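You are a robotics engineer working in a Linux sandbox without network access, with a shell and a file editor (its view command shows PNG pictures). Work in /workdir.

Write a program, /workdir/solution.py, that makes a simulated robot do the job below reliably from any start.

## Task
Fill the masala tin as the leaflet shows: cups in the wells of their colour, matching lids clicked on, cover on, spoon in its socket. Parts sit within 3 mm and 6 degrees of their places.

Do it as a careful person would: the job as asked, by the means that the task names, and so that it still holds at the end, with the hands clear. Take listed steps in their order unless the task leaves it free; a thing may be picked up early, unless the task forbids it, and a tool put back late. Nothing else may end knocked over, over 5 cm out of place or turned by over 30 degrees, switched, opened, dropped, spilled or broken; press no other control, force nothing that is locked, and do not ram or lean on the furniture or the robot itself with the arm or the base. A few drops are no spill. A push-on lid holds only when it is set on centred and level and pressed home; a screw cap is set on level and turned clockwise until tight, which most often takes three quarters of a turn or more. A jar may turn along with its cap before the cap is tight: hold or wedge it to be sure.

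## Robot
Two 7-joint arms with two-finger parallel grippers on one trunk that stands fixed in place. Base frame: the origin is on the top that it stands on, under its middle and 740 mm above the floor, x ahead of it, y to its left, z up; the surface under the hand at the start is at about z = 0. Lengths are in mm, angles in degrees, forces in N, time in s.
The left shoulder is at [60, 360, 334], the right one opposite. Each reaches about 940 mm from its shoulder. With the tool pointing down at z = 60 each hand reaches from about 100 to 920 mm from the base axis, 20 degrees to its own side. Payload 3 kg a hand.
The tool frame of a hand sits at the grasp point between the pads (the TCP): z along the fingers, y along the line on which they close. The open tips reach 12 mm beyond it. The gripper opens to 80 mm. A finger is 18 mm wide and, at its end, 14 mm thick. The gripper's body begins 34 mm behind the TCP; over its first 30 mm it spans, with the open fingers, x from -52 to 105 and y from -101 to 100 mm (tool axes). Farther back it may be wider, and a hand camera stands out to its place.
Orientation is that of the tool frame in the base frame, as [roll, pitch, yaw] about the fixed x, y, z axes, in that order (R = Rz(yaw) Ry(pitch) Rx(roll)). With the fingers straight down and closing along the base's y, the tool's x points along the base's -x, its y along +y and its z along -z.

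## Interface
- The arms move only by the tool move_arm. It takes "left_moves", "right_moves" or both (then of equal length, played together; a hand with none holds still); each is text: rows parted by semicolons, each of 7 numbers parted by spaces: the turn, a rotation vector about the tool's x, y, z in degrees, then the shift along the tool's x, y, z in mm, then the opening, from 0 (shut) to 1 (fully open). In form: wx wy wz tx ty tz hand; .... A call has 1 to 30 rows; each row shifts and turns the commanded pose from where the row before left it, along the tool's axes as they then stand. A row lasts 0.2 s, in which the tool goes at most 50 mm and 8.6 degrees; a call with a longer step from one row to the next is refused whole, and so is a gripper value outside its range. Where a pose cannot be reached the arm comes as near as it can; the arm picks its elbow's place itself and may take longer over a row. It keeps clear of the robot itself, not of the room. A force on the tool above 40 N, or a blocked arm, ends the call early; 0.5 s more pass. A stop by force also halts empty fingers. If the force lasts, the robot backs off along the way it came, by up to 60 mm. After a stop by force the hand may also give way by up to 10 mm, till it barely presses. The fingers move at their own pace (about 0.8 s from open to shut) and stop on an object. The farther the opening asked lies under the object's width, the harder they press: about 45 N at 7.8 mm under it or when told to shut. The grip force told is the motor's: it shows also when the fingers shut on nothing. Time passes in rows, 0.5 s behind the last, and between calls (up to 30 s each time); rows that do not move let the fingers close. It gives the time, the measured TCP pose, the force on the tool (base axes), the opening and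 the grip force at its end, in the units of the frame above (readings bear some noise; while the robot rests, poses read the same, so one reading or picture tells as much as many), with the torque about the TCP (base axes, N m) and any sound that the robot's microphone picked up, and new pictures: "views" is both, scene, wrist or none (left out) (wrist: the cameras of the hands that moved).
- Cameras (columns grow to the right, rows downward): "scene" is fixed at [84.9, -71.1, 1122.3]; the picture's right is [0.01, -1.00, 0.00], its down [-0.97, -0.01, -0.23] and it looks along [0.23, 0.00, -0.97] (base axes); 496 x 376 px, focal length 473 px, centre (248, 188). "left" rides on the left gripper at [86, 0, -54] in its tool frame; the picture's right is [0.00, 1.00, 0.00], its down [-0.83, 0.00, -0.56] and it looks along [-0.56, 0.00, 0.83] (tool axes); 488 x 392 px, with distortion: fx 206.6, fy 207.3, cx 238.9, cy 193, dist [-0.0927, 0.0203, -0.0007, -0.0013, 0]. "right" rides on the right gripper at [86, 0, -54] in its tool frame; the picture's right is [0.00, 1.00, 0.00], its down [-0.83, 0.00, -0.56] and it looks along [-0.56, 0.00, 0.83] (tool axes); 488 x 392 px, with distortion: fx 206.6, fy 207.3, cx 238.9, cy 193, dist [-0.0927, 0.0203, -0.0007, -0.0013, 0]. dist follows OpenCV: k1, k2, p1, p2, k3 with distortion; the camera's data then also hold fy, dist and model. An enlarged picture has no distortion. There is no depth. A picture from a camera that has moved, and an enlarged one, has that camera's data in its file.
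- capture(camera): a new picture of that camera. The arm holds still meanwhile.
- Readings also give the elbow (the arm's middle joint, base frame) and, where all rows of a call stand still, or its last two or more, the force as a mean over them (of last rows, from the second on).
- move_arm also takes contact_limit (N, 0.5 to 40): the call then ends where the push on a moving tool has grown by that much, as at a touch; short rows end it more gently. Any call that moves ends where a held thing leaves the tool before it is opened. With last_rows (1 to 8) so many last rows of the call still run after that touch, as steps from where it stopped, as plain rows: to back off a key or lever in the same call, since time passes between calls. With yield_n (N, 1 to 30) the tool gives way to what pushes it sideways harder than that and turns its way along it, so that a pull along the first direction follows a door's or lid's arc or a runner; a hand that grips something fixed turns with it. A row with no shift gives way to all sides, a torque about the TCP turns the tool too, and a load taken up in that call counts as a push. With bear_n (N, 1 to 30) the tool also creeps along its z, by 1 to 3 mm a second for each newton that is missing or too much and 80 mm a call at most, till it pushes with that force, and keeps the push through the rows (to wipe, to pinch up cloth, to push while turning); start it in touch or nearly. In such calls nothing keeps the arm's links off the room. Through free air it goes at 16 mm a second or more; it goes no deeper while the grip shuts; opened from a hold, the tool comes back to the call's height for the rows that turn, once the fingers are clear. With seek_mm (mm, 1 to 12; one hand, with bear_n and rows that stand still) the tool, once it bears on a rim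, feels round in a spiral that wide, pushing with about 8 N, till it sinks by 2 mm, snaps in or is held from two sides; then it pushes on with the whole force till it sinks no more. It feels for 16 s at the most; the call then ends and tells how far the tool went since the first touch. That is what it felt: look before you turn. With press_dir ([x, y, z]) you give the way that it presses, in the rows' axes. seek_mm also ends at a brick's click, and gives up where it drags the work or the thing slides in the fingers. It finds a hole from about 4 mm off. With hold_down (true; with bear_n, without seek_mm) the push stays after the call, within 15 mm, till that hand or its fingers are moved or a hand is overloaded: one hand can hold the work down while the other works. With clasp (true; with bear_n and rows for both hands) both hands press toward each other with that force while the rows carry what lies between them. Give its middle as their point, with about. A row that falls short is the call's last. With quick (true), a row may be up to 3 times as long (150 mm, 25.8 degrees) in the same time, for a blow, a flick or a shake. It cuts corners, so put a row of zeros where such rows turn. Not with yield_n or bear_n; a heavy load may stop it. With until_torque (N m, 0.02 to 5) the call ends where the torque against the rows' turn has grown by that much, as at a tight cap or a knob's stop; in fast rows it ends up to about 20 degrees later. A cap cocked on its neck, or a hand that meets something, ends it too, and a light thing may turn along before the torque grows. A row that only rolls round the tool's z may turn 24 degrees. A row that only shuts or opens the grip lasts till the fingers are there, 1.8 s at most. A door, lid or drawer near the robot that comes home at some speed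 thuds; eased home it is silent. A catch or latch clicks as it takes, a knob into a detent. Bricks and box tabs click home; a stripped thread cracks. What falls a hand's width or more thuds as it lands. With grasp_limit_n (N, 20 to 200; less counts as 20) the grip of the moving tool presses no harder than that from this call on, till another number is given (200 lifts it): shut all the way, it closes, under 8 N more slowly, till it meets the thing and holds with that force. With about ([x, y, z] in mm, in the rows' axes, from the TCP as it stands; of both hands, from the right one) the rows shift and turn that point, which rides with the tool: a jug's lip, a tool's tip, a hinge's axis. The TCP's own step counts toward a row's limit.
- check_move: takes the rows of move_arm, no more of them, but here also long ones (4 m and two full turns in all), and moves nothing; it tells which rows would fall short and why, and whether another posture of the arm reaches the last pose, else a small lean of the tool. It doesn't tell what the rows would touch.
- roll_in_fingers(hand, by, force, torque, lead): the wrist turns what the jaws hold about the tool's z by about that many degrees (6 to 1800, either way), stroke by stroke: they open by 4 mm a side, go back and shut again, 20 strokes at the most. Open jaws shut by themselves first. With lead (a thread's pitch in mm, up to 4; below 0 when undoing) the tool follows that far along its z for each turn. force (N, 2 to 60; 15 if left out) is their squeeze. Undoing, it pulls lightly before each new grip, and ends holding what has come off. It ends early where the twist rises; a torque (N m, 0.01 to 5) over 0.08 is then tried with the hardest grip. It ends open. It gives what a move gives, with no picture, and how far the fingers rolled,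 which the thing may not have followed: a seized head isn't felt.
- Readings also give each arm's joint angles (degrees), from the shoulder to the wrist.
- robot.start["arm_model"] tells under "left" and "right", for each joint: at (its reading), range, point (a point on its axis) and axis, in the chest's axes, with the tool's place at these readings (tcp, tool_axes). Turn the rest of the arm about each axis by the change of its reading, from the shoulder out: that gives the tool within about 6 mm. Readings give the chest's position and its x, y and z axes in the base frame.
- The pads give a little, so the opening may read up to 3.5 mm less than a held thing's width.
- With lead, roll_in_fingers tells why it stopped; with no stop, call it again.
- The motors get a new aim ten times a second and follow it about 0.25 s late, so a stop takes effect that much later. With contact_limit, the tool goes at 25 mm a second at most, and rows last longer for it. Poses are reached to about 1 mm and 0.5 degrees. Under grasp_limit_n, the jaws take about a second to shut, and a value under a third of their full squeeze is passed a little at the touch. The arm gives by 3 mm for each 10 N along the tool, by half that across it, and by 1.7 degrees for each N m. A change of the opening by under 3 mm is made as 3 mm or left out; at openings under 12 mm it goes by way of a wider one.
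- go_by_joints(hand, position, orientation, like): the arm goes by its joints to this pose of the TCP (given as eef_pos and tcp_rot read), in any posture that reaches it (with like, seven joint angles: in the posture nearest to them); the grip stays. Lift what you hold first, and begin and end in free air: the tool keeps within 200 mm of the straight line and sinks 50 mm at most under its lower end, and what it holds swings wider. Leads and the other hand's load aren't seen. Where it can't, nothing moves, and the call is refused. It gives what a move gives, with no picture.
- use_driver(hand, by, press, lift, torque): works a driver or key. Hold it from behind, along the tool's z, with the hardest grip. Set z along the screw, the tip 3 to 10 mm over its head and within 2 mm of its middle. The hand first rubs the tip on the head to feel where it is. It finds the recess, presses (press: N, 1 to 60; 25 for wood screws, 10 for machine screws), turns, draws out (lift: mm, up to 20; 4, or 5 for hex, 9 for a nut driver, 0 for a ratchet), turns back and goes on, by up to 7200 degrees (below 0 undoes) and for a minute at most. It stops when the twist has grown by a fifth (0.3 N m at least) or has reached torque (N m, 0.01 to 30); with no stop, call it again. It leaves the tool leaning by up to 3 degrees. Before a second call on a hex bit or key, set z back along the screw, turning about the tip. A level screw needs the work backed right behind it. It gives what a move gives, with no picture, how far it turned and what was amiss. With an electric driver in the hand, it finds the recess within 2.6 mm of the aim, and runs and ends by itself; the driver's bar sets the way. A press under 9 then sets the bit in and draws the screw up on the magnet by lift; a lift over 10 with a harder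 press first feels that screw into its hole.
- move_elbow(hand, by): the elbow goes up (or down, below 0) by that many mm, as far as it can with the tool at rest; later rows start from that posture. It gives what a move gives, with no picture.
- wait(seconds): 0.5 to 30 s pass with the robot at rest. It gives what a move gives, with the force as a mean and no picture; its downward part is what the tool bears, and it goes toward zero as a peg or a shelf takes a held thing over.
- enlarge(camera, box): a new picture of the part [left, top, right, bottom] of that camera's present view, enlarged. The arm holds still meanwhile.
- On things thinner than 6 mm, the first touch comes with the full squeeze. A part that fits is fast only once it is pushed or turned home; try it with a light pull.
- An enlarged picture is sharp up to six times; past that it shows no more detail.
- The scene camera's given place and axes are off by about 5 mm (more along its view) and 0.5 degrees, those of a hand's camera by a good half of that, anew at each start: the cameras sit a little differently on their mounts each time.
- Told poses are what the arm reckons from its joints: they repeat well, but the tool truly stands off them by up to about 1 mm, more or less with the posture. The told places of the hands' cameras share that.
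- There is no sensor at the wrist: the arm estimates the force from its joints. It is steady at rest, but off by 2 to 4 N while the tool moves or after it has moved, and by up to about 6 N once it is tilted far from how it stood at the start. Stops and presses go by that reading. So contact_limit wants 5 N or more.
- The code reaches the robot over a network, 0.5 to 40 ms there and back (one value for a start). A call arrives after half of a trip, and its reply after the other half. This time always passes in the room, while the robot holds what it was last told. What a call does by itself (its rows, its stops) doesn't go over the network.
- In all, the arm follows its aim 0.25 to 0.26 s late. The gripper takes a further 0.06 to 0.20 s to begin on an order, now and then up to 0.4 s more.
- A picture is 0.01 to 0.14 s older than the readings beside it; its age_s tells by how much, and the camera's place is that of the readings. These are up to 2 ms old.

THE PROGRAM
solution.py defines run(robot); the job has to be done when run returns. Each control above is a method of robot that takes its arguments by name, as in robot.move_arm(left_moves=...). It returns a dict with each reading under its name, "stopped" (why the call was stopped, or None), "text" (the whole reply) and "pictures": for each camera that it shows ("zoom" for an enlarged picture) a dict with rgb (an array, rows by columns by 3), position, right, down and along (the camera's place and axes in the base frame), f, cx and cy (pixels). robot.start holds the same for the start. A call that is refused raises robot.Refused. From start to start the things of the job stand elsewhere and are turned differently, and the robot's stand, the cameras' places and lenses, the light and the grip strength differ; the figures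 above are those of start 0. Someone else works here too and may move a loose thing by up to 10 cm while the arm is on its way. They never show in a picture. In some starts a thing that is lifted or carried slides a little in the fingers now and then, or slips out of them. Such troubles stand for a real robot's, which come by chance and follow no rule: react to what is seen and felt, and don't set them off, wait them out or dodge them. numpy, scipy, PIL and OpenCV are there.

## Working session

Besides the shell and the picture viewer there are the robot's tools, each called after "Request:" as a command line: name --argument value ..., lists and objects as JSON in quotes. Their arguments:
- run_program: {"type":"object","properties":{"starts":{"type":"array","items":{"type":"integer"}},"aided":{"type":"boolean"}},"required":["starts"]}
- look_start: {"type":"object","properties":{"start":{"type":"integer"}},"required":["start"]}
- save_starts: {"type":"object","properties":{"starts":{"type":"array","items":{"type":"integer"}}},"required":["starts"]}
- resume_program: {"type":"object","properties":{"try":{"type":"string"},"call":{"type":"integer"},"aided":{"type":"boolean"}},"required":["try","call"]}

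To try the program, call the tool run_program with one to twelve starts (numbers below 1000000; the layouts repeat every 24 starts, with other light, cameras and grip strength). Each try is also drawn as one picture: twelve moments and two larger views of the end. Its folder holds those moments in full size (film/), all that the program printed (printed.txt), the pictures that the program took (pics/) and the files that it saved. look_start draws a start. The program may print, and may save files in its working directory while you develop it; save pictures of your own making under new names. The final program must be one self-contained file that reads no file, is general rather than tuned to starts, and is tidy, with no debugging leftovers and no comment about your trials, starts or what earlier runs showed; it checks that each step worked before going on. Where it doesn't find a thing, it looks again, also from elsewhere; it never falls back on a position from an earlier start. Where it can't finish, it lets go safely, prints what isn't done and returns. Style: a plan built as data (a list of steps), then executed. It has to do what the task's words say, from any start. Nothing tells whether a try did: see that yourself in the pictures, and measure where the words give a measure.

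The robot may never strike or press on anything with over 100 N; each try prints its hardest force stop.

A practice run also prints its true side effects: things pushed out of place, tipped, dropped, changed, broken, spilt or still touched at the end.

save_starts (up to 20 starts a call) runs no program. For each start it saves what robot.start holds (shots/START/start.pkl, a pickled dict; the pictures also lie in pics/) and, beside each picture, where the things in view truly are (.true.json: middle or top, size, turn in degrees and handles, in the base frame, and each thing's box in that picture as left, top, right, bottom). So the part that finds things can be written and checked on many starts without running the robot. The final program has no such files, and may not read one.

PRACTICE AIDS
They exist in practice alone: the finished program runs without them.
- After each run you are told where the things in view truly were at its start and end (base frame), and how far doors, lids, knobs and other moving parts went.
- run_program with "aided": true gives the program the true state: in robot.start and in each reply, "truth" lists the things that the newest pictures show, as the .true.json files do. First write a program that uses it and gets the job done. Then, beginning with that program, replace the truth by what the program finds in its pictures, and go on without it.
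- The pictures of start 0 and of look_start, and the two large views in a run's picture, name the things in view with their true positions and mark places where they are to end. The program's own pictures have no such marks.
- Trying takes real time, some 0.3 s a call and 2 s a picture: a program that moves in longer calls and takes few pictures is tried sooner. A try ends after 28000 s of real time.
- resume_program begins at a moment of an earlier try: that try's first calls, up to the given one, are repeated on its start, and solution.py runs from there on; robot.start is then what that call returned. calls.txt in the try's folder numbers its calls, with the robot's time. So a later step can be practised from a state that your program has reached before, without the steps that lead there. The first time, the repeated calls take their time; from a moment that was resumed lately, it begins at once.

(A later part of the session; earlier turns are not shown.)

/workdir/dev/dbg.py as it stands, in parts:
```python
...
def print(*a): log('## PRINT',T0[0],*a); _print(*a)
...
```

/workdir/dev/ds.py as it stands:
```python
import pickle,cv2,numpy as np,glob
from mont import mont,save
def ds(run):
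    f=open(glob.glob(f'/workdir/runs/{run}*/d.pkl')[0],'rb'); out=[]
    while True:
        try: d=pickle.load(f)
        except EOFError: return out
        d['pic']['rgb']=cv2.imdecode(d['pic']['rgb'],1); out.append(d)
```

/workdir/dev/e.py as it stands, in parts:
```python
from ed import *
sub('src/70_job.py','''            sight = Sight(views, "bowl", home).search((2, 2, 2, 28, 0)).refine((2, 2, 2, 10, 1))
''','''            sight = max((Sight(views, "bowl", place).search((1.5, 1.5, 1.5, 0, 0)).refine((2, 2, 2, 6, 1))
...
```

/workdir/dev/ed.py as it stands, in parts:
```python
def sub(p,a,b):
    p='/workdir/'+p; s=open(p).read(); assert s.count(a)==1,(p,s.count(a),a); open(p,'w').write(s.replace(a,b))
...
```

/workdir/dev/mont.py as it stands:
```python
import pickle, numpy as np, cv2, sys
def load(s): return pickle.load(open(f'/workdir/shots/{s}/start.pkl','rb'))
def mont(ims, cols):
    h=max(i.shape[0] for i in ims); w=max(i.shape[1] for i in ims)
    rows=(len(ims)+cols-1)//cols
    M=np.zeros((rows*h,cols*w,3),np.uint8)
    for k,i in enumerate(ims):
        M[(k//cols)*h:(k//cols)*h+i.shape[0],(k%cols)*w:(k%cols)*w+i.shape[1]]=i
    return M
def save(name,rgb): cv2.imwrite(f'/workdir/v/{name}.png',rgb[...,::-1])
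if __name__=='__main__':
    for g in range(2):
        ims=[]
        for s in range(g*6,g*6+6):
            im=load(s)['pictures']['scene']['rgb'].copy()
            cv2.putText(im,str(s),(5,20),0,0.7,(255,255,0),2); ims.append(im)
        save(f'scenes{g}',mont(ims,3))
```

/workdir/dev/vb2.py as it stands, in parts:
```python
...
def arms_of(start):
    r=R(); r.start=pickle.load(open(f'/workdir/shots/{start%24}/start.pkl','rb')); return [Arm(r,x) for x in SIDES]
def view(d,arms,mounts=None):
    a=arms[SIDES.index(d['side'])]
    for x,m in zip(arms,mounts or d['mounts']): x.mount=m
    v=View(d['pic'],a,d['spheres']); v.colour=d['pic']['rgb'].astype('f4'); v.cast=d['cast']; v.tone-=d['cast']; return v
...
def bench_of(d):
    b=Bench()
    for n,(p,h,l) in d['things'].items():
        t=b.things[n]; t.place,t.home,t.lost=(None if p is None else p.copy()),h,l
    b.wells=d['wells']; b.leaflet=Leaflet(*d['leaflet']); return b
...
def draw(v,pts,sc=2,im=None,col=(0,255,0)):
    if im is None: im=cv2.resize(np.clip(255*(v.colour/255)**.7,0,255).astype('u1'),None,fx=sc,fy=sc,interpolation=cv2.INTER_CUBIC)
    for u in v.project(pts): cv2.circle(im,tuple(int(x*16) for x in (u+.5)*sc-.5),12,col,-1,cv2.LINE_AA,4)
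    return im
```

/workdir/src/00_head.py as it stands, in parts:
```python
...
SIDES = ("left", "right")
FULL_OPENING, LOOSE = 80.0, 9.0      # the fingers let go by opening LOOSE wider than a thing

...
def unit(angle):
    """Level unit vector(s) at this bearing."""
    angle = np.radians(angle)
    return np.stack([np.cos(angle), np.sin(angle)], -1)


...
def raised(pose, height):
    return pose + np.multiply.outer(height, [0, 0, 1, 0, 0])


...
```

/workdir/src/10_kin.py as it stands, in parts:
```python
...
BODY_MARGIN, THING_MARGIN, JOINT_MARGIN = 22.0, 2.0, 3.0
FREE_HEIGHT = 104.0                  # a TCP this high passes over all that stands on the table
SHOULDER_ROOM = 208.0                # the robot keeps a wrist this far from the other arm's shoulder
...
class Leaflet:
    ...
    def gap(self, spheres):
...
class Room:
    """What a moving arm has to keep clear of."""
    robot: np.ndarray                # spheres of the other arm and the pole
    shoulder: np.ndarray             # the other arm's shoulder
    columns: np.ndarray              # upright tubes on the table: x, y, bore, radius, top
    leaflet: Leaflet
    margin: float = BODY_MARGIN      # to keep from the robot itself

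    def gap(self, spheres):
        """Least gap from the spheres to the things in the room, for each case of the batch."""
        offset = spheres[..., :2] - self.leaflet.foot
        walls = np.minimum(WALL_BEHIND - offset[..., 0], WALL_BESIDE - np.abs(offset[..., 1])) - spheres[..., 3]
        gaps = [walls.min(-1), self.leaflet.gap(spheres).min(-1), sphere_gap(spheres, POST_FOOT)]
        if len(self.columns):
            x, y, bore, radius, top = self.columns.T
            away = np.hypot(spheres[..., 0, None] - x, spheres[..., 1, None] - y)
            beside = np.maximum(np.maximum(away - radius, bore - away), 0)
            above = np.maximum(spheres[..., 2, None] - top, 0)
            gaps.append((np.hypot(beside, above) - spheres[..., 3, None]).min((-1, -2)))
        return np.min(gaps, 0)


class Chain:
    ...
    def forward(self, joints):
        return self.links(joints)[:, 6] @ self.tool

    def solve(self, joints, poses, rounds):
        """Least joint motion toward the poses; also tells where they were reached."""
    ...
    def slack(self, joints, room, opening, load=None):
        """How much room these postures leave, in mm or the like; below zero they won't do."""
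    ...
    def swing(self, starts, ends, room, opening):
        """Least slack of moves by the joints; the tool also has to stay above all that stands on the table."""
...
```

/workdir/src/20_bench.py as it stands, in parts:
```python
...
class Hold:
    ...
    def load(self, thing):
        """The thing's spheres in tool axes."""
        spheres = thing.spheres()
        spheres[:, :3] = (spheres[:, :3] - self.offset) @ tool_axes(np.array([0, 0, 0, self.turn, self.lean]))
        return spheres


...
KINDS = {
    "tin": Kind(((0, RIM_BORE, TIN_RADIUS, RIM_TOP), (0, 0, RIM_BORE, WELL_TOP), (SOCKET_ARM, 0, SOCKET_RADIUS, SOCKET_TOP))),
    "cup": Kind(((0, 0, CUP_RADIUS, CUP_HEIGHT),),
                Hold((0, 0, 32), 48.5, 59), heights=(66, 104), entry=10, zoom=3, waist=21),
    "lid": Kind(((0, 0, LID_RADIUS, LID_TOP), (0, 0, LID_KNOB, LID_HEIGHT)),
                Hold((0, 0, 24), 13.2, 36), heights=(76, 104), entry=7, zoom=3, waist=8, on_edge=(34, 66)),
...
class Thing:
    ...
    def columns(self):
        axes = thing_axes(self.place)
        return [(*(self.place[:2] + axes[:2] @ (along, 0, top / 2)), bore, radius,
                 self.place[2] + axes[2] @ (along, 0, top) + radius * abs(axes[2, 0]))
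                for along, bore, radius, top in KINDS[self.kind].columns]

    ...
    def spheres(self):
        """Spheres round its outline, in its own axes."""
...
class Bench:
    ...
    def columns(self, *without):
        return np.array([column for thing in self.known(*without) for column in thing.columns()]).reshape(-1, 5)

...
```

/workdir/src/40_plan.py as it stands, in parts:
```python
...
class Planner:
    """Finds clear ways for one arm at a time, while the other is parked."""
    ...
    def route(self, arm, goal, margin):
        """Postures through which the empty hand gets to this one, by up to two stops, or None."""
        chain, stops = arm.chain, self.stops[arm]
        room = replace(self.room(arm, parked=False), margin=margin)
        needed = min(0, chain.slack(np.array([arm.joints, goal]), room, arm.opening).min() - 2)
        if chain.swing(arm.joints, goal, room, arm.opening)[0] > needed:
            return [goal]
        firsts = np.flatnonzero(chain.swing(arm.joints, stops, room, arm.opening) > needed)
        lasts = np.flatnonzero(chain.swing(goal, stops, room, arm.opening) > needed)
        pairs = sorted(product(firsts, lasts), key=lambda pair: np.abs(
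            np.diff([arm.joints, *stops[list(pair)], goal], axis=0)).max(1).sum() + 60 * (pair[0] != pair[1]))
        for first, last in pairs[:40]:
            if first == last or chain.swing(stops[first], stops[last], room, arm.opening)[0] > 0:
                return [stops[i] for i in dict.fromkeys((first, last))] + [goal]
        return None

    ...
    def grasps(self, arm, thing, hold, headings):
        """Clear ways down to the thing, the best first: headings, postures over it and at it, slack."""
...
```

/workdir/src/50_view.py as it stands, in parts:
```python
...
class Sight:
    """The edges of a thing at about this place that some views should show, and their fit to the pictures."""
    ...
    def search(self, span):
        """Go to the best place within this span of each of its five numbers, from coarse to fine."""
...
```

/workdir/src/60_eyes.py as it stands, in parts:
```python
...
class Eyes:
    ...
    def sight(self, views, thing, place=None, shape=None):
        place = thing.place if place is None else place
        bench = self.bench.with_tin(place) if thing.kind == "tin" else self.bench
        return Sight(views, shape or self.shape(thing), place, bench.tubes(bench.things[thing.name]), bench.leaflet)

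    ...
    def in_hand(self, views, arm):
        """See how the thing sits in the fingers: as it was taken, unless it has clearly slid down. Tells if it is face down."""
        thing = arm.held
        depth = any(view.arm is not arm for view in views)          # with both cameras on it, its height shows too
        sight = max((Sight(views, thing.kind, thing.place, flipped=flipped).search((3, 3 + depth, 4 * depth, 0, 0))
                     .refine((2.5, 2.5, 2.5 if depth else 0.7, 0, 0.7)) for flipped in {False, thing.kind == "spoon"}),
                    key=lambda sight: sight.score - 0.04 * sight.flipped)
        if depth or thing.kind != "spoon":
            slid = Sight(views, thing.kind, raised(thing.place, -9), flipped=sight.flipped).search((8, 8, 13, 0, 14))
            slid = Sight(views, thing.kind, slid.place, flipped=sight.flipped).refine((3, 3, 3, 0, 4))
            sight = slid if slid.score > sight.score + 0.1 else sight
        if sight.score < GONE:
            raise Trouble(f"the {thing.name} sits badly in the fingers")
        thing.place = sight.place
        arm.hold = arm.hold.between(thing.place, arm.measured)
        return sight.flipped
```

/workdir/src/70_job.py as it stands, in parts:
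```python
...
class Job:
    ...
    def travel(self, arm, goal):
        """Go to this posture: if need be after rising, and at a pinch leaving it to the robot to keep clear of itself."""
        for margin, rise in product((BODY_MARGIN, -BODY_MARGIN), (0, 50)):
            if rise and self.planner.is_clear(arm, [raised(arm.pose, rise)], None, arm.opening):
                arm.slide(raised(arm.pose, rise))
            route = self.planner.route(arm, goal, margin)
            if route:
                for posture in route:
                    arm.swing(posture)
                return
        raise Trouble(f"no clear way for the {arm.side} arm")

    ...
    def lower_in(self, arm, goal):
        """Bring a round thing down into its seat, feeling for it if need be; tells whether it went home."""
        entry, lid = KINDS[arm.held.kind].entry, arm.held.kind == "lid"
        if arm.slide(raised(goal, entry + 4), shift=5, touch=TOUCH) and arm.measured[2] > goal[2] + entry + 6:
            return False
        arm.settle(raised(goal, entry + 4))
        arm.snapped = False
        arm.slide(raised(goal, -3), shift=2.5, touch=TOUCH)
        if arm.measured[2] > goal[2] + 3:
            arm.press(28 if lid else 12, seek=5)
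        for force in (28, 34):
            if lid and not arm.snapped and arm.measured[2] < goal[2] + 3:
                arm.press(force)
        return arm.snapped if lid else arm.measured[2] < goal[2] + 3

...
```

```bash
cd /workdir; L=runs/036_start123/log.txt; n=$(grep -n "no clear way" $L | head -1 | cut -d: -f1); sed -n "$((n-12)),$((n+26))p" $L | cut -c1-200; echo ....;  L=runs/036_start124/log.txt; n=$(grep -n "met something" $L | head -1 | cut -d: -f1); sed -n "$((n-22)),$((n+30))p" $L | cut -c1-200
```

```text
      r move 430.40 [170.1,249.4,25.1,464.7,-30.2] F [1.2,0.1,0.5] w 36.40 {'contact_limit': 8.0} 
      r move 431.60 [170.1,249.4,25.1,464.7,-30.2] F [0.9,0.5,0.2] w 13.20  
      r move 432.90 [169.6,247.2,101.5,464.6,-30.2] F [0.1,1.0,-0.3] w 13.20  
      r move 436.60 [412.0,-385.2,98.4,494.8,-30.3] F [0.2,1.5,0.0] w 13.20  
      r move 439.80 [412.1,-384.6,32.9,494.8,-30.2] F [0.3,0.5,0.4] w 13.20 {'contact_limit': 8.0} 
      r move 441.20 [412.7,-384.9,25.4,494.8,-30.2] F [0.4,0.9,1.3] w 13.20 {'contact_limit': 6} ["stopped in row 5 (right hand): the force on the tool changed by as much as was asked; the commanded p
      r move 442.70 [412.7,-384.8,25.4,494.8,-30.2] F [0.1,1.0,0.9] w 22.10  
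      r move 444.00 [412.1,-384.8,103.5,494.8,-30.1] F [1.0,1.3,0.7] w 22.10  
#  take chilli lid right [408.8,-381.0,0.0,135.1,0.0] lean 0.00 turn 0.00 h 405.10 merit 38.83 to [385.7,49.1,64.0,404.7,0.0]
      r move 445.30 [412.2,-384.9,103.6,494.8,-30.2] F [0.9,1.3,0.5] w 36.10  
      r move 446.30 [412.0,-385.7,153.8,494.7,-30.0] F [-0.1,1.6,0.4] w 36.10  
      r move 447.60 [412.3,-385.6,204.5,494.7,-30.0] F [1.1,1.3,-0.6] w 36.10  
## PRINT 447.60 chilli lid onto its cup: no clear way for the right arm
#  take chilli lid right [408.8,-381.0,0.0,135.1,0.0] lean 0.00 turn 0.00 h 465.10 merit 38.85 to [385.7,49.1,64.0,464.7,0.0]
      r move 449.10 [413.0,-385.3,254.0,494.7,-30.0] F [-0.1,1.3,0.1] w 36.10  
      r move 450.40 [413.0,-386.5,304.1,494.7,-30.1] F [0.5,1.4,0.2] w 36.10  
## PRINT 450.40 chilli lid onto its cup: no clear way for the right arm
#  take chilli lid right [408.8,-381.0,0.0,135.1,0.0] lean 0.00 turn 0.00 h 315.10 merit 38.79 to [385.7,49.1,64.0,314.7,0.0]
      r move 452.10 [413.2,-386.3,354.6,494.6,-30.0] F [0.7,1.8,0.2] w 36.10  
      r move 453.50 [413.5,-386.6,404.6,494.7,-30.1] F [-0.2,0.8,-0.6] w 36.10  
## PRINT 453.50 chilli lid onto its cup: no clear way for the right arm
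#  take chilli lid right [408.8,-381.0,0.0,135.1,0.0] lean 0.00 turn 0.00 h 180.10 merit 38.60 to [385.7,49.1,64.0,179.7,0.0]
      r move 455.00 [413.6,-386.9,455.1,494.6,-30.1] F [0.8,0.7,-0.2] w 36.10  
      r move 456.60 [413.9,-387.0,504.6,494.6,-30.1] F [-0.3,1.4,0.1] w 36.10  
      r go_b 460.10 [407.5,-433.5,204.1,522.8,-32.6] F [0.2,1.8,0.6] w 36.10  
      r go_b 462.10 [400.0,-500.1,300.4,540.1,0.1] F [0.5,0.9,-0.8] w 36.10  
      r go_b 463.80 [408.9,-380.6,103.5,540.0,0.0] F [-0.8,0.8,0.9] w 36.10  
      pic 80
      pic 81
    confirm chilli lid True 0.79 0.11 by [1.0,-1.1,0.0,0.0] err [ 0.7 -1.   0. ] tilt 0
      r move 464.90 [409.6,-381.9,104.9,540.1,0.1] F [-0.8,0.9,-0.4] w 36.10  
      r move 467.40 [409.6,-382.2,54.0,540.1,0.1] F [0.5,0.7,0.0] w 36.10 {'contact_limit': 8.0} 
      pic 82
    confirm chilli lid True 0.81 0.10 by [-0.7,0.2,0.0,0.0] err [-0.  -0.8  0. ] tilt 0
      r move 469.30 [409.0,-381.8,24.3,540.1,0.1] F [0.8,0.6,1.4] w 36.10 {'contact_limit': 8.0} 
      r move 470.40 [409.0,-381.8,24.3,540.1,0.1] F [1.2,0.4,1.7] w 13.70  
      r move 472.50 [410.5,-382.9,100.9,540.1,0.1] F [-1.5,0.7,-0.2] w 13.70  
      r move 475.80 [385.3,47.4,101.9,540.0,0.1] F [0.1,0.7,0.0] w 13.70  
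      pic 83
....
      pic 93
    in hand False [0.89, 0.61, 0.5] [-0.1,1.1,0.1,0.0,0.1] err ?
    confirm tin True 0.66 0.00 by [-0.0,-0.6,0.0,0.2] err [0.  0.1 0. ] tilt 0
      l move 498.30 [384.0,-131.9,98.5,224.7,-0.7] F [1.1,0.8,-0.8] w 13.60  
      l move 500.00 [384.3,-132.1,72.9,224.7,-0.6] F [1.2,-1.0,0.1] w 13.60 {'contact_limit': 8.0} 
      l move 500.70 [383.3,-132.4,74.7,224.7,-0.6] F [1.4,-0.4,-1.5] w 13.60  
      l move 502.40 [384.2,-132.1,69.0,224.7,-0.6] F [0.8,-0.5,-1.0] w 13.60 {'contact_limit': 8.0} ["stopped in row 6 (left hand): the force on the tool changed by as much as was asked; the commanded
      l move 508.20 [384.2,-131.2,62.3,224.7,-0.3] F [-0.3,0.7,2.3] w 13.40 {'bear_n': 28, 'seek_mm': 5} ['the left tool went since the first touch: [-0.1, 1.7, -7.0]', 'heard: snap', 'stopped in row 
#  lower True dz -1.68 dxy [0.2,0.8] snap True
      l move 509.60 [384.1,-131.2,62.3,224.7,-0.3] F [0.4,0.2,0.3] w 22.60  
      l move 510.70 [384.2,-131.3,104.0,224.7,-0.3] F [1.0,-1.0,-1.5] w 22.60  
      pic 94
#   is_home coriander lid True 0.73 [-0.1,-1.0] err ?
# STEP cumin lid onto its cup 510.70
#  take cumin lid left [126.5,-227.9,0.0,0.0,0.0] lean -30 turn 0.00 h 270.00 merit 32.83 to [440.0,28.0,25.5,270.0,-30.0]
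      l move 513.30 [384.2,-131.3,103.7,224.7,-0.3] F [1.0,-0.9,-1.5] w 36.50  
      l go_b 515.90 [126.5,-183.7,104.1,270.0,-30.3] F [2.4,0.6,-0.2] w 36.50  
      pic 95
      pic 96
    confirm cumin lid True 0.70 0.09 by [1.2,1.9,0.0,0.0] err [0.7 2.  0. ] tilt 0
      l move 517.00 [127.4,-182.4,104.0,270.0,-29.8] F [1.3,-0.2,-0.3] w 36.50  
      l move 518.60 [127.8,-190.2,85.1,270.0,-29.8] F [2.2,-0.2,0.3] w 36.50 {'contact_limit': 8.0} ["stopped in row 1 (left hand): the arm was blocked (arm near the robot's body); the commanded pose 
## PRINT 518.60 cumin lid onto its cup: the hand met something over the cumin lid
      l move 519.50 [127.2,-182.0,104.3,269.9,-29.8] F [1.9,-0.2,-2.4] w 36.50  
      l move 520.60 [127.3,-182.0,104.2,269.9,-29.8] F [2.0,-0.3,-2.1] w 80.00  
      r move 522.80 [339.9,-500.0,599.8,-24.9,0.2] F [-1.1,-1.9,-1.7] w 80.00  
      l go_b 525.50 [410.4,130.2,340.2,360.2,0.0] F [2.1,-1.3,-1.3] w 80.00  
      pic 97
      l go_b 527.10 [410.0,130.1,339.2,360.0,34.1] F [0.7,1.6,-0.7] w 80.00  
      pic 98
      l go_b 529.20 [409.7,480.1,340.3,360.1,33.9] F [1.2,0.4,0.7] w 80.00  
      pic 99
      l go_b 530.70 [339.5,499.9,600.2,385.0,0.0] F [2.3,0.0,-0.8] w 80.00  
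      r go_b 533.10 [410.1,-129.8,340.2,-0.1,-0.1] F [-0.9,-2.3,-0.8] w 80.00  
      pic 100
      r go_b 534.70 [409.7,-130.1,339.6,-0.2,34.1] F [0.5,-0.4,0.5] w 80.00  
      pic 101
      r go_b 536.70 [409.4,-480.2,340.1,0.0,33.8] F [-1.8,-0.6,1.2] w 80.00  
      pic 102
#  find None 2s ['cumin lid:[ 127. -228.    0.] [-0.5  0.3  0. ] tilt 0']
#  take cumin lid right [126.5,-227.7,0.0,0.0,0.0] lean 55 turn 0.00 h 90.00 merit 28.74 to [200.0,-32.0,26.8,90.0,55.0]
      r move 543.00 [409.7,-479.8,340.0,0.1,33.8] F [-1.8,-0.7,1.1] w 35.70  
      r go_b 546.30 [126.4,-159.4,103.9,90.0,54.9] F [-1.0,0.2,1.5] w 35.70  
      pic 103
      pic 104
    confirm cumin lid True 0.70 0.06 by [0.6,-0.3,0.0,0.0] err [ 0.1 -0.   0. ] tilt 0
      r move 547.40 [126.6,-159.2,104.0,89.9,54.9] F [-1.0,0.2,1.4] w 35.70  
      r move 550.70 [127.2,-198.4,44.3,89.9,54.9] F [-2.3,-0.9,0.9] w 35.70 {'contact_limit': 8.0} 
      pic 105
    confirm cumin lid True 0.67 0.15 by [-0.2,-0.7,0.0,0.0] err [-0.1 -0.7  0. ] tilt 0
      r move 552.50 [126.7,-223.0,27.0,89.9,54.9] F [-1.3,-0.3,1.9] w 35.70 {'contact_limit': 8.0} 
      r move 553.70 [126.7,-223.0,27.0,89.9,54.9] F [-1.3,-0.5,2.0] w 13.30  
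      r move 555.00 [127.2,-223.1,103.2,89.9,54.9] F [0.5,-1.5,0.9] w 13.30  
```

```bash
cd /workdir; grep -H "passed its limit" runs/0[23]*/log.txt | sed -e 's/runs\///; s/log.txt: *//' | sed -E 's/\(the readings.*//; s/stopped.*passed its limit//' | cut -c1-170 | grep -v PRINT; echo; grep -H "SLID" runs/0[23]*/log.txt | sed -e 's/runs\///; s/log.txt:## SLID//' | cut -c1-170
```

```text
020_start24/r move 579.70 [277.0,-102.9,62.6,105.7,-0.1] F [-0.4,1.4,-0.7] w 13.30  ['stops so far: 1, the hardest at 65 N', ' at 65 N 
020_start25/r move 451.90 [270.3,18.9,62.5,224.9,0.2] F [0.6,0.3,2.0] w 13.30  ['stops so far: 1, the hardest at 74 N', ' at 74 N 
020_start25/l move 482.40 [340.6,16.8,62.7,344.9,0.1] F [-1.3,0.2,0.6] w 13.30  ['stops so far: 2, the hardest at 74 N', ' at 61 N 
020_start25/l move 558.40 [305.8,77.6,62.8,224.9,-0.1] F [-1.3,0.9,-0.1] w 13.30  ['stops so far: 3, the hardest at 78 N', ' at 78 N 
020_start30/r move 441.50 [401.1,-123.6,62.7,107.3,0.1] F [-0.2,-0.1,1.3] w 13.30  ['stops so far: 1, the hardest at 41 N', ' at 41 N 
020_start30/l move 605.30 [326.3,-4.8,62.7,243.2,0.0] F [-0.6,2.2,0.7] w 13.30  ['stops so far: 2, the hardest at 62 N', ' at 62 N 
020_start31/r move 290.30 [326.6,-121.3,36.3,528.5,-0.1] F [0.0,0.0,1.0] w 48.60 {'bear_n': 12, 'seek_mm': 5} ['the right tool went since the first touch: [0.5, 0.2, 0.0]
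020_start31/r move 590.00 [257.8,-20.9,62.9,438.4,-0.2] F [-0.2,0.0,1.8] w 13.30  ['stops so far: 2, the hardest at 70 N', ' at 70 N 
025_start27/l move 217.30 [200.1,-24.3,48.4,224.9,0.0] F [0.0,0.0,1.0] w 46.90  [' at 40 N 
025_start27/l move 220.40 [290.1,-56.2,48.3,224.9,0.1] F [0.1,1.2,1.9] w 46.90  [' at 50 N 
025_start27/l move 223.40 [200.1,-25.4,48.0,224.9,0.0] F [0.1,2.0,3.6] w 46.90  [' at 40 N 
025_start27/l move 229.20 [200.1,-25.4,48.2,224.8,0.0] F [-0.9,-0.3,2.0] w 46.90  [' at 40 N 
025_start27/l move 231.80 [200.7,-26.2,48.2,224.9,0.0] F [-0.3,0.7,0.0] w 46.60  [' at 40 N 
025_start35/l move 311.90 [441.5,448.5,32.3,330.1,-0.0] F [-2.2,0.0,-0.7] w 49.20  [' at 40 N 
025_start35/l move 493.50 [386.1,166.3,62.6,343.8,-0.1] F [-0.2,0.5,-0.6] w 13.20 {'bear_n': 28} ['heard: snap', ' at 44 N 
029_start36/l move 462.00 [282.5,57.7,36.2,719.8,-1.0] F [-1.7,-1.1,-0.8] w 48.00 {'bear_n': 12, 'seek_mm': 5} ['the left tool went since the first touch: [0.7, -1.5, -9.
029_start38/l move 350.70 [414.2,473.5,32.6,330.1,0.3] F [0.7,0.3,0.4] w 49.20  [' at 40 N 
030_start41/r move 220.20 [412.1,320.5,56.0,495.1,-15.1] F [-0.1,-0.5,-1.0] w 44.20 {'contact_limit': 8.0} [' at 40 N 
030_start41/l move 613.60 [296.8,96.1,63.0,707.1,0.4] F [1.0,0.2,-0.3] w 13.40 {'bear_n': 28} ['heard: snap', ' at 56 N 
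030_start42/l move 296.80 [291.2,-125.7,36.3,359.5,0.1] F [0.5,0.4,-2.0] w 48.00 {'contact_limit': 8.0} [' at 40 N 
030_start44/l move 418.40 [334.5,-140.4,63.0,643.2,0.8] F [-0.6,1.3,2.0] w 13.60 {'bear_n': 28} ['heard: snap', ' at 40 N 
030_start47/r move 491.40 [368.5,-210.1,63.1,464.5,2.6] F [-0.4,-0.5,4.0] w 13.30 {'bear_n': 28} ['heard: snap', ' at 40 N 
031_start46/l move 281.10 [339.0,-300.2,156.7,268.8,-1.1] F [-0.2,0.4,3.6] w 21.60  [' at 42 N 
031_start47/r go_b 160.70 [445.7,-255.9,101.2,421.5,2.9] F [0.8,0.2,-1.4] w 42.60  [' at 61 N 
034_start34/r move 1790.00 [401.1,-248.5,63.7,3973.7,2.4] F [0.8,1.5,-0.4] w 13.40 {'bear_n': 28} ['heard: snap', ' at 45 N 
034_start40/r move 1063.50 [203.4,15.1,24.5,2835.2,14.7] F [-0.1,-0.2,0.0] w 22.40  [' at 40 N 
036_start123/l go_b 112.00 [609.4,219.5,106.1,293.2,-0.1] F [0.2,0.5,-0.9] w 59.40  [' at 53 N 

020_start27/ in hand [0.36, 0.79] [-0.6,0.1,-5.8,0.0,0.3] err [-1.5  0.2  1.5] tilt 0
025_start28/ in hand [0.46, 0.61] [-0.8,-0.3,0.9,0.0,-0.4] err [-0.7 -0.1  1.6] tilt 0
025_start34/ in hand [0.59, 0.72] [-0.3,-4.4,2.5,0.0,-9.6] err [ 0.4 -2.   2.9] tilt 1.0 yaw -91.0
025_start35/ in hand [0.31, 0.75] [-1.1,-0.4,-5.9,0.0,0.3] err [-0.6 -0.3  0.8] tilt 1
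025_start35/ in hand [0.44, 0.63] [-1.0,-2.2,-6.8,0.0,-4.6] err [-1.  -1.8  0.5] tilt 1
026_start27/ in hand [0.62, 0.75] [-1.0,4.4,3.2,0.0,2.1] err [-0.8  2.4  2.6] tilt 1
026_start27/ in hand [0.71, 0.81] [0.4,-1.5,2.6,0.0,-3.6] err [ 0.1 -0.5  3.1] tilt 4
026_start31/ in hand [0.67, 0.8] [-0.7,0.5,2.7,0.0,-2.1] err [-0.9  0.7  3.1] tilt 3
026_start31/ in hand [0.39, 0.73] [6.3,6.4,5.6,0.0,6.4] err [2.2 0.7 4.3] tilt 6
026_start32/ in hand [0.48, 0.81] [3.8,-4.4,3.9,0.0,4.7] err [ 1.4 -1.9  4.2] tilt 4
026_start32/ in hand [0.5, 0.82] [-6.6,-0.8,4.6,0.0,3.1] err [-1.7  0.4  3.3] tilt 3
026_start36/ in hand [0.36, 0.47] [3.1,3.4,1.7,0.0,-4.8] err [4.  2.2 3.2] tilt 6
026_start37/ in hand [0.65, 0.77] [-0.1,-0.8,4.1,0.0,-2.8] err [-0.1  0.3  3.2] tilt 3
026_start37/ in hand [0.62, 0.75] [-0.5,0.3,3.1,0.0,-3.1] err [-0.8 -0.8  3.5] tilt 3
027_start34/ in hand [0.34, 0.75] [3.3,1.2,5.1,0.0,3.3] err [1.9 0.9 2.3] tilt 2
027_start38/ in hand [0.57, 0.75] [2.3,-4.7,5.9,0.0,0.3] err [ 0.2 -0.4  1.8] tilt 0
027_start38/ in hand [0.71, 0.83] [-0.2,2.9,4.4,0.0,0.1] err [-1.1  0.5  1.6] tilt 0
027_start40/ in hand [0.34, 0.46] [2.4,4.2,3.2,0.0,11.0] err [1.4 2.8 7. ] tilt 13
028_start38/ in hand [0.58, 0.72] [2.3,-4.2,4.7,0.0,0.2] err [ 0.4 -1.3  2.1] tilt 0
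029_start27/ in hand [0.16, 0.29] [2.0,0.9,-19.8,0.0,-3.8] err [ 8.2  0.3 -1.7] tilt 9
029_start28/ in hand [0.19, 0.34] [-1.1,-1.2,-16.5,0.0,-3.9] err [ 4.2 -1.8  1.3] tilt 8
029_start34/ in hand [0.21, 0.31] [4.3,-2.1,-21.5,0.0,-4.3] err [ 4.6 -7.7 -2. ] tilt 9
029_start36/ in hand [0.35, 0.74] [-9.3,-5.6,-7.9,0.0,-17.5] err [-3.7 -0.4 10.7] tilt 19
029_start36/ in hand [0.26, 0.4] [-1.5,2.3,-5.2,0.0,11.3] err [ -0.6  -1.  -10.1] tilt 47.0 yaw -95.0
029_start36/ in hand [0.29, 0.44] [-0.2,0.6,-9.8,0.0,6.8] err [ -0.2   1.2 -11. ] tilt 46.0 yaw -83.0
029_start36/ in hand [0.32, 0.44] [-1.1,2.4,-6.1,0.0,6.3] err [-0.5  1.9 -9.2] tilt 47.0 yaw -85.0
029_start36/ in hand [0.44, 0.63] [-0.6,1.6,0.3,0.0,0.1] err [-0.2 -6.4 -3.4] tilt 5.0 yaw 94.0
029_start38/ in hand [0.47, 0.65] [-0.1,-1.1,4.3,0.0,-4.7] err [-0.4 -1.4  3.8] tilt 0
029_start38/ in hand [0.53, 0.66] [0.6,1.4,0.7,0.0,-2.7] err [-0.3  1.3  0.7] tilt 0
029_start38/ in hand [0.29, 0.47] [4.3,-0.9,-2.3,0.0,1.6] err [ 1.9 -2.1  5.7] tilt 3
030_start42/ in hand False [0.87, 0.36, 0.55] [0.1,2.5,3.2,0.0,1.3] err [-0.   3.5  3.3] tilt 0
030_start50/ in hand False [0.89, 0.45, 0.61] [-0.3,-0.6,3.9,0.0,-7.7] err [-0.7 -0.   3.9] tilt 1
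034_start36/ in hand False [0.76, 0.46, 0.72] [1.7,4.1,4.3,0.0,0.2] err [-0.3  1.2  1.5] tilt 0
034_start36/ in hand False [0.92, 0.5, 0.62] [-2.9,-2.1,3.3,0.0,-12.8] err ?
034_start38/ in hand False [0.75, 0.35, 0.55] [3.3,-1.4,-0.7,0.0,8.0] err [-2.8  4.1 -9. ] tilt 0
034_start40/ in hand False [0.77, 0.67, 0.82] [0.8,1.3,3.5,0.0,0.2] err [1.1 0.4 0.7] tilt 0
034_start40/ in hand False [0.85, 0.17, 0.84] [8.4,-8.4,0.4,0.0,8.7] err [ 4.8 -5.9 23. ] tilt 9
036_start123/ in hand False [0.76, 0.32, 0.45] [0.6,-2.5,-21.9,0.0,-21.1] err [  1.7  -2.7 -21.7] tilt 0
036_start131/ in hand False [0.88, 0.48, 0.62] [0.8,-0.4,0.9,0.0,-4.8] err [ 1.4 -0.9  0.4] tilt 0
```

```bash
cd /workdir; cat dev/vb2.py; ls shots | head -80 | tr '\n' ' '; python3 - <<'E'
import json,glob
for s in range(24):
    for f in glob.glob(f'/workdir/shots/{s}/**/*.true.json',recursive=True):
        t=json.load(open(f)); t=t['things'] if isinstance(t,dict) else t
        l=[x for x in t if x['name']=='leaflet']
        if l: print(s,{k:v for k,v in l[0].items() if k not in('box','name')}); break
E
```

```text
import glob,pickle,time,sys
exec(''.join(open(f).read() for f in sorted(glob.glob('/workdir/src/[0-7]*.py'))))
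from ds import *
np.set_printoptions(suppress=True,linewidth=200,precision=1)
class R: pass
def arms_of(start):
    r=R(); r.start=pickle.load(open(f'/workdir/shots/{start%24}/start.pkl','rb')); return [Arm(r,x) for x in SIDES]
def view(d,arms,mounts=None):
    a=arms[SIDES.index(d['side'])]
    for x,m in zip(arms,mounts or d['mounts']): x.mount=m
    v=View(d['pic'],a,d['spheres']); v.colour=d['pic']['rgb'].astype('f4'); v.cast=d['cast']; v.tone-=d['cast']; return v
def views(D,idx,arms):
    out=[]
    for i in idx:
        v=view(D[i],arms,D[-1]['mounts'])
        if D[i]['zoom']: v.tone-=D[i-1]['cast']
        out.append(v)
    return out
def bench_of(d):
    b=Bench()
    for n,(p,h,l) in d['things'].items():
        t=b.things[n]; t.place,t.home,t.lost=(None if p is None else p.copy()),h,l
    b.wells=d['wells']; b.leaflet=Leaflet(*d['leaflet']); return b
def tplace(d,n):
    t=d['truth'][n]; c=np.array(t['centre'][:2])
    if n=='tin': return np.r_[c-14.5*unit(t['yaw']),0,t['yaw'],0]
    return np.r_[c,t['foot_top_z'][0],0,0]
def draw(v,pts,sc=2,im=None,col=(0,255,0)):
    if im is None: im=cv2.resize(np.clip(255*(v.colour/255)**.7,0,255).astype('u1'),None,fx=sc,fy=sc,interpolation=cv2.INTER_CUBIC)
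    for u in v.project(pts): cv2.circle(im,tuple(int(x*16) for x in (u+.5)*sc-.5),12,col,-1,cv2.LINE_AA,4)
    return im
0 1 10 11 12 13 14 15 16 17 18 19 2 20 21 22 23 3 4 5 6 7 8 9 4 {'centre': [679.0, -158.0, 133.0], 'size': [420.0, 193.0, 265.0], 'yaw': -91.0, 'tilt': 0, 'foot_top_z': [0.0, 265.0]}
5 {'centre': [711.0, 129.0, 133.0], 'size': [420.0, 193.0, 265.0], 'yaw': -89.0, 'tilt': 0, 'foot_top_z': [0.0, 265.0]}
10 {'centre': [698.0, -196.0, 133.0], 'size': [420.0, 193.0, 265.0], 'yaw': -84.0, 'tilt': 0, 'foot_top_z': [0.0, 265.0]}
```

```bash
cd /workdir; cat dev/ds.py; cat > dev/k1.py <<'E'
from vb2 import *
for run in sorted(glob.glob('/workdir/runs/03[0346]_start*')):
    try:
        D=[]
        with open(run+'/d.pkl','rb') as f:
            for i in range(20): D.append(pickle.load(f))
    except Exception as e: pass
    if not D: continue
    d=D[-1]; t=d['truth'].get('leaflet')
    if not t: print(run[-12:],'no truth',d['leaflet']); continue
    c=np.array(t['centre'][:2]); al=t['yaw']+180; foot,along,half=d['leaflet']
    n=unit(al-90)
    tf=c-n*t['size'][1]/2
    print(run[-12:],'true foot',tf,al,t['size'],'est',foot,along,'err n %.1f  a %.1f ang %.1f'%((foot-tf)@n,(foot-tf)@unit(al),along-al))
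E
dev/py k1.py
```

```text
import pickle,cv2,numpy as np,glob
from mont import mont,save
def ds(run):
    f=open(glob.glob(f'/workdir/runs/{run}*/d.pkl')[0],'rb'); out=[]
    while True:
        try: d=pickle.load(f)
        except EOFError: return out
        d['pic']['rgb']=cv2.imdecode(d['pic']['rgb'],1); out.append(d)
/030_start41 no truth (array([614., 172.]), np.float64(88.5), 218.0)
/030_start42 no truth (array([616., -84.]), np.float64(91.5), 218.0)
/030_start43 no truth (array([616.,  44.]), np.float64(87.0), 218.0)
/030_start44 no truth (array([624., -84.]), np.float64(88.5), 218.0)
/030_start45 no truth (array([620., -62.]), np.float64(94.5), 218.0)
/030_start46 no truth (array([ 608., -194.]), np.float64(90.0), 218.0)
/030_start47 no truth (array([ 622., -192.]), np.float64(90.0), 218.0)
/030_start50 no truth (array([ 608., -148.]), np.float64(90.0), 218.0)
/033_start41 no truth (array([614., 172.]), np.float64(88.5), 218.0)
/033_start44 no truth (array([624., -84.]), np.float64(88.5), 218.0)
/033_start45 no truth (array([622., -62.]), np.float64(94.5), 218.0)
/033_start46 no truth (array([ 608., -194.]), np.float64(90.0), 218.0)
/033_start47 no truth (array([ 622., -190.]), np.float64(90.0), 218.0)
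/033_start50 no truth (array([ 608., -150.]), np.float64(91.5), 218.0)
/034_start27 no truth (array([624.,  66.]), np.float64(90.0), 218.0)
/034_start28 no truth (array([ 582., -156.]), np.float64(90.0), 218.0)
/034_start34 no truth (array([ 610., -208.]), np.float64(96.0), 218.0)
/034_start36 no truth (array([634.,  88.]), np.float64(93.0), 218.0)
/034_start38 no truth (array([600., 160.]), np.float64(93.0), 218.0)
/034_start40 no truth (array([628., -72.]), np.float64(88.5), 218.0)
036_start121 no truth (array([568.,  64.]), np.float64(90.0), 218.0)
036_start123 no truth (array([624.,  70.]), np.float64(90.0), 218.0)
036_start124 no truth (array([ 584., -158.]), np.float64(90.0), 218.0)
036_start126 no truth (array([ 608., -174.]), np.float64(91.5), 218.0)
036_start130 no truth (array([ 606., -208.]), np.float64(96.0), 218.0)
036_start131 no truth (array([628.,  94.]), np.float64(91.5), 218.0)
```

```bash
cd /workdir; cat > dev/k2.py <<'E'
from vb2 import *
D=ds('036_start123'); arms=arms_of(123)
foot,along,half=D[20]['leaflet']
ims=[]
for i in (0,1,2,4,14,17):
    v=view(D[i],arms,D[20]['mounts']); im=None
    for lean,col in((0.58,(0,255,0)),(0.47,(255,0,0))):
        P=[]
        for z in np.linspace(0,265,12):
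            for a in (-210,210): P.append(np.r_[foot+a*unit(along)+lean*z*unit(along-90),z])
        for z in (0,265):
            for a in np.linspace(-210,210,15): P.append(np.r_[foot+a*unit(along)+lean*z*unit(along-90),z])
        im=draw(v,np.array(P),1.5,im,col)
    ims.append(im)
save('a',np.vstack([np.hstack(ims[:2]),np.hstack(ims[2:4]),np.hstack(ims[4:])]))
E
dev/py k2.py
```

```text
(no output)
```

View /workdir/v/a.png

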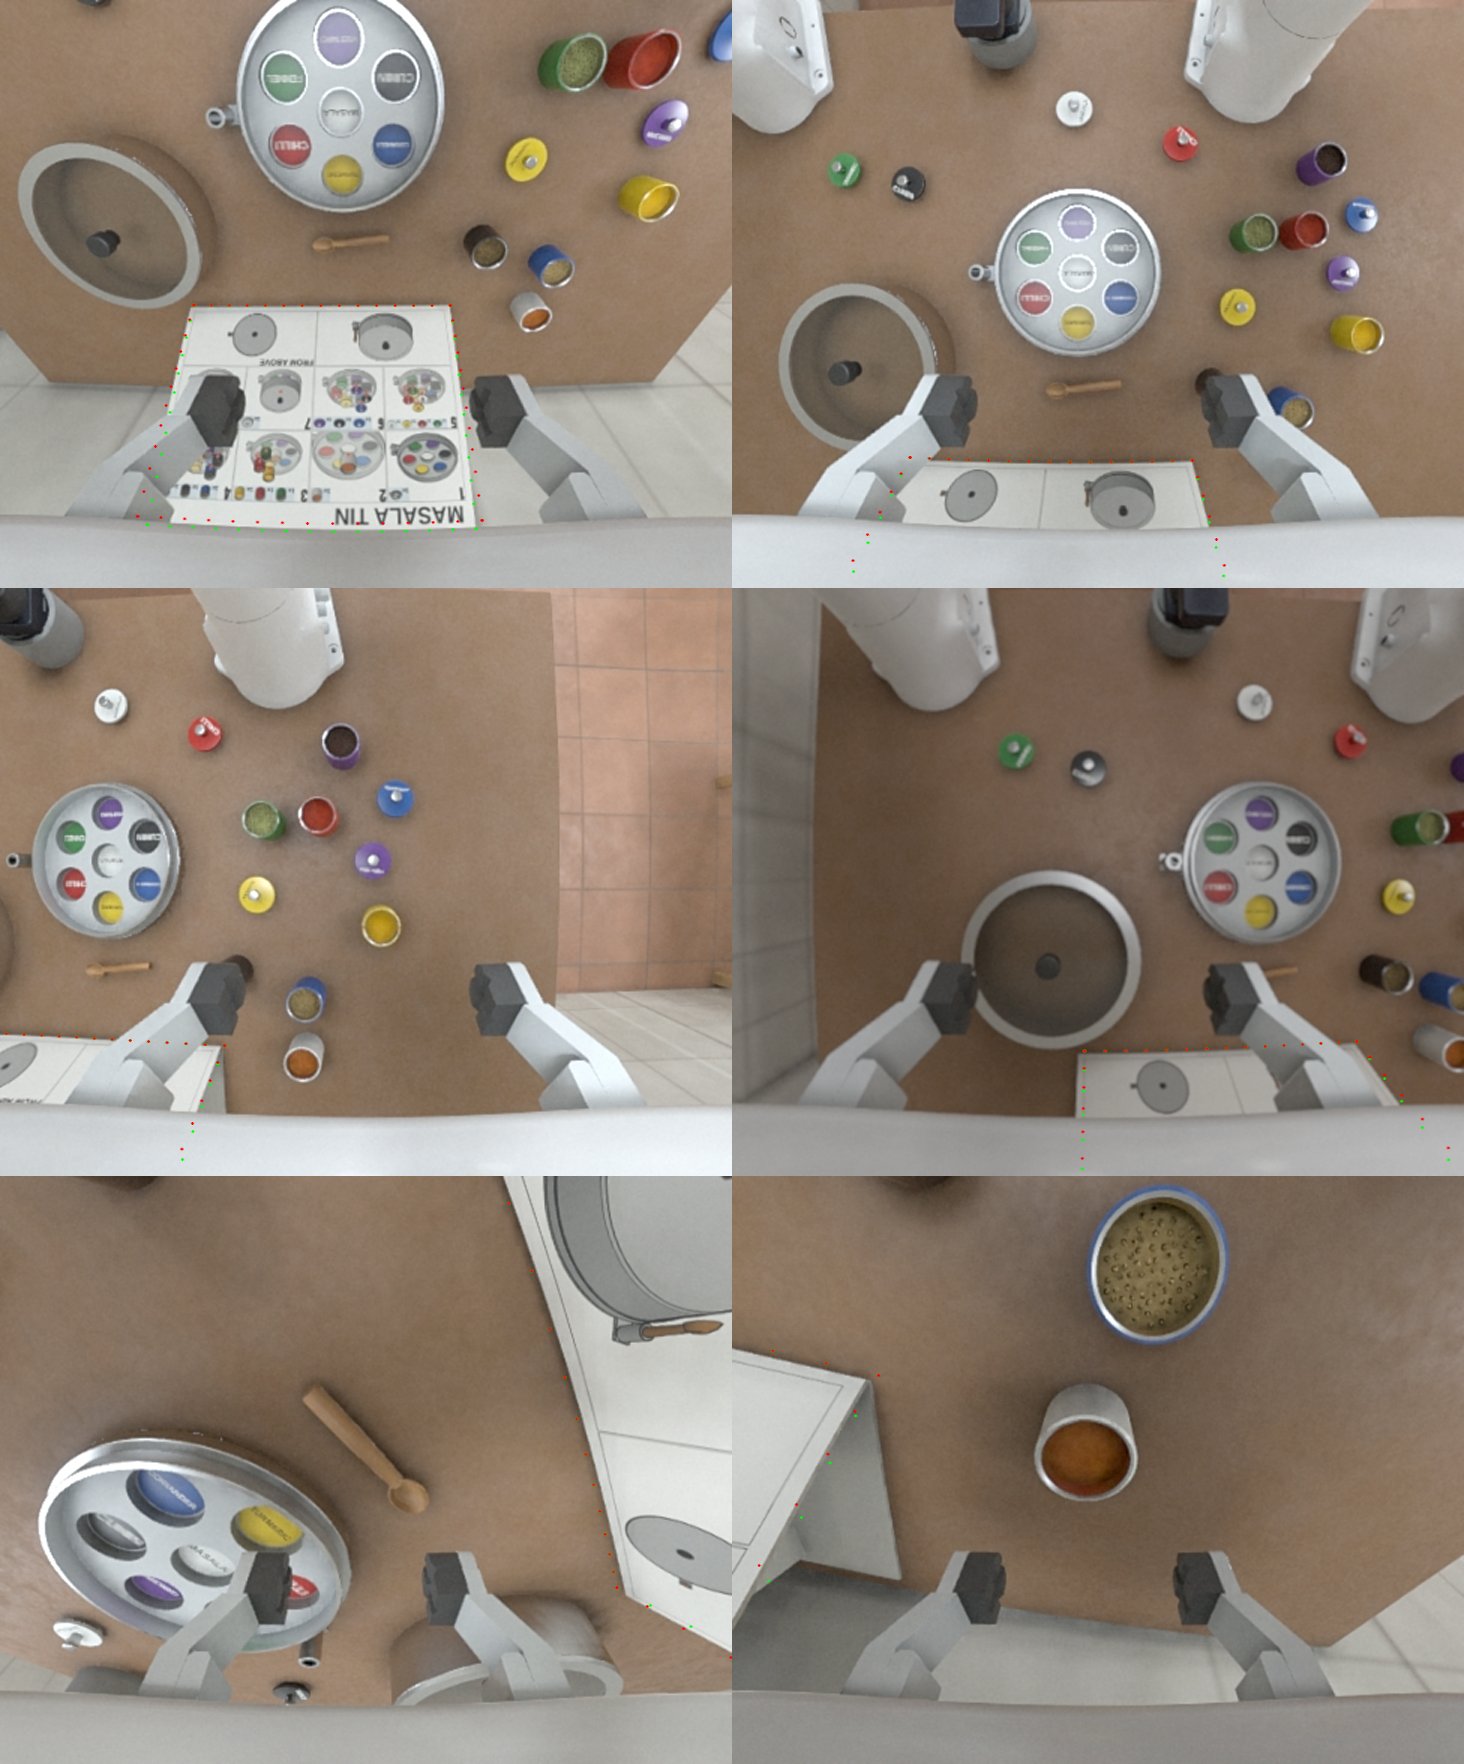

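```bash
cd /workdir; cat > dev/k3.py <<'E'
from vb2 import *
D=ds('036_start123'); arms=arms_of(123)
d=D[16]; b=bench_of(D[17]); P=Planner(arms,b); a=arms[0]
arms[1].joints=P.parked[arms[1]]
j0=a.chain.solve(d['joints'][0][None],np.array([[529.9,40.4,103.5,270,0]]),30)[0][0]
a.joints=j0; a.opening=59
t=b.things['masala cup']; t.place=np.array([625.4,405.4,0,0,0])
g=P.grasps(a,t,KINDS['cup'].hold,np.array([315.]))[0]
room=P.room(a,parked=False)
print(a.chain.swing(j0,g[1],room,59), a.chain.slack(np.array([j0,g[1]]),room,59))
J=np.linspace(j0,g[1],21); arm,hand=a.chain.spheres(J,59)
for T,h,m in zip(a.chain.forward(J),hand,arm): print(T[:3,3],'%.1f %.1f'%(b.leaflet.gap(h).min(),b.leaflet.gap(m).min()),b.leaflet.gap(h).argmin())
E
dev/py k3.py
```

```text
[0.7] [25. 25.]
[529.9  40.4 103.5] 66.9 157.5 8
[540.4  56.5 103.7] 58.0 148.5 8
[550.3  73.  103.8] 49.6 140.0 8
[559.7  89.8 104. ] 41.9 132.0 8
[568.5 106.9 104.2] 34.7 124.4 8
[576.7 124.3 104.4] 28.2 117.4 8
[584.3 141.9 104.6] 22.3 110.9 8
[591.3 159.8 104.8] 17.1 104.9 8
[597.7 178.  105. ] 12.5 99.5 8
[603.5 196.3 105.2] 8.5 94.6 8
[608.7 214.8 105.4] 5.2 90.2 8
[613.3 233.5 105.7] 2.5 86.4 8
[617.2 252.3 105.9] 0.7 83.1 8
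[620.5 271.2 106.1] 11.7 80.4 8
[623.1 290.3 106.4] 23.0 78.3 23
[625.1 309.4 106.6] 38.1 78.5 23
[626.5 328.6 106.9] 41.7 82.2 16
[627.2 347.8 107.2] 46.6 89.1 16
[627.2 367.  107.4] 57.0 98.8 16
[626.6 386.2 107.7] 71.1 110.6 16
[625.4 405.4 108. ] 87.4 124.2 16
```

```bash
cd /workdir; cat > dev/e40.py <<'E'
from ed import *
sub('src/10_kin.py','''    margin: float = BODY_MARGIN      # to keep from the robot itself
''','''    margin: float = BODY_MARGIN      # to keep from the robot itself
    berth: float = LEAST_BERTH       # to keep from the leaflet, whose place is known less well than the others'
''')
sub('src/10_kin.py','self.leaflet.gap(spheres).min(-1), sphere_gap','self.leaflet.gap(spheres).min(-1) - self.berth, sphere_gap')
sub('src/10_kin.py','''FREE_HEIGHT = 104.0 ''','''LEAST_BERTH, WIDE_BERTH = 6.0, 30.0
FREE_HEIGHT = 104.0 ''')
sub('src/40_plan.py','''        chain, stops = arm.chain, self.stops[arm]
        room = replace(self.room(arm, parked=False), margin=margin)
        needed = min(0, chain.slack(np.array([arm.joints, goal]), room, arm.opening).min() - 2)
''','''        chain, stops, ends = arm.chain, self.stops[arm], np.array([arm.joints, goal])
        berth = np.clip(self.bench.leaflet.gap(np.hstack(chain.spheres(ends, arm.opening))).min() - 20, LEAST_BERTH, WIDE_BERTH)
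        room = replace(self.room(arm, parked=False), margin=margin, berth=berth)
        needed = min(0, chain.slack(ends, room, arm.opening).min() - 2)
''')
sub('src/70_job.py','product((BODY_MARGIN, -BODY_MARGIN), (0, 50)):','product((BODY_MARGIN, -BODY_MARGIN), (0, 50, 100, 100, 150)):')
sub('src/70_job.py','for force in (28, 34):','for force in (28, 30):')
sub('src/60_eyes.py','''            slid = Sight(views, thing.kind, raised(thing.place, -9), flipped=sight.flipped).search((8, 8, 13, 0, 14))
''','''            half = (KINDS[thing.kind].columns[-1][3] + FINGERTIPS - arm.hold.offset[2]) / 2      # of the way out of the fingers
            slid = Sight(views, thing.kind, raised(thing.place, 2 - half), flipped=sight.flipped).search((8, 8, half + 2, 0, 14))
''')
sub('src/00_head.py','''FULL_OPENING, LOOSE''','''FINGERTIPS = 12.0                    # how far they reach beyond the TCP
FULL_OPENING, LOOSE''')
E
dev/py e40.py; cat dev/p8.py; grep -n "is_clear" -A4 src/40_plan.py | head -8
```

```text
from vb2 import *
import re,os
CASES=[('028_start27','coriander cup'),('028_start28','mustard cup'),('028_start34','turmeric lid'),('028_start36','chilli cup'),('028_start38','cumin cup'),('028_start40','cumin lid'),('027_start28','mustard cup'),('027_start36','cumin cup'),('027_start38','mustard cup')]
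def stuck(run,n):
    f=f'/tmp/stuck_{run}.pkl'
    if not os.path.exists(f):
        d=ds(run)[-1]; d.pop('pic'); pickle.dump(d,open(f,'wb'))
    d=pickle.load(open(f,'rb')); b=bench_of(d); th=b.things[n]
    l=[l for l in open(f'/workdir/runs/{run}/log.txt') if l.startswith('## fallen '+n)][-1]
    b.put(th,np.array(eval(re.search(r'\[[^]]*\]',l).group())))
    for t in b.things.values():
        if not t.home and t.kind=='cup' and t is not th and t.place[2]>2: b.put(t,np.array([130.,-400,0,0,0]))
    return Planner(arms_of(int(run[9:])),b),th
if __name__=='__main__':
  for run,n in CASES:
    P,th=stuck(run,n); print(run,n,th.place,'tin',P.bench.tin.place[:2],[(o.name,P.aside(o) is not None) for o in P.in_the_way(th)])
    turns=ALL_ROUND[np.abs(th.place[4]*unit(ALL_ROUND)[:,1])<10]
    print('   grasps',[(round(h.lean),sum(len(P.grasps(a,th,h,th.place[3]+turns)) for a in P.arms)) for h in holds_on(th)],flush=True)
93:    def is_clear(self, arm, way, thing, opening):
94-        """The hand can slide through these poses, by what is known now."""
95-        room = replace(self.room(arm, thing, parked=False), margin=0)
96-        return arm.chain.sweep(arm.joints, np.array([[arm.pose, *way]]), room, opening)[1][0] > -5
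97-
```

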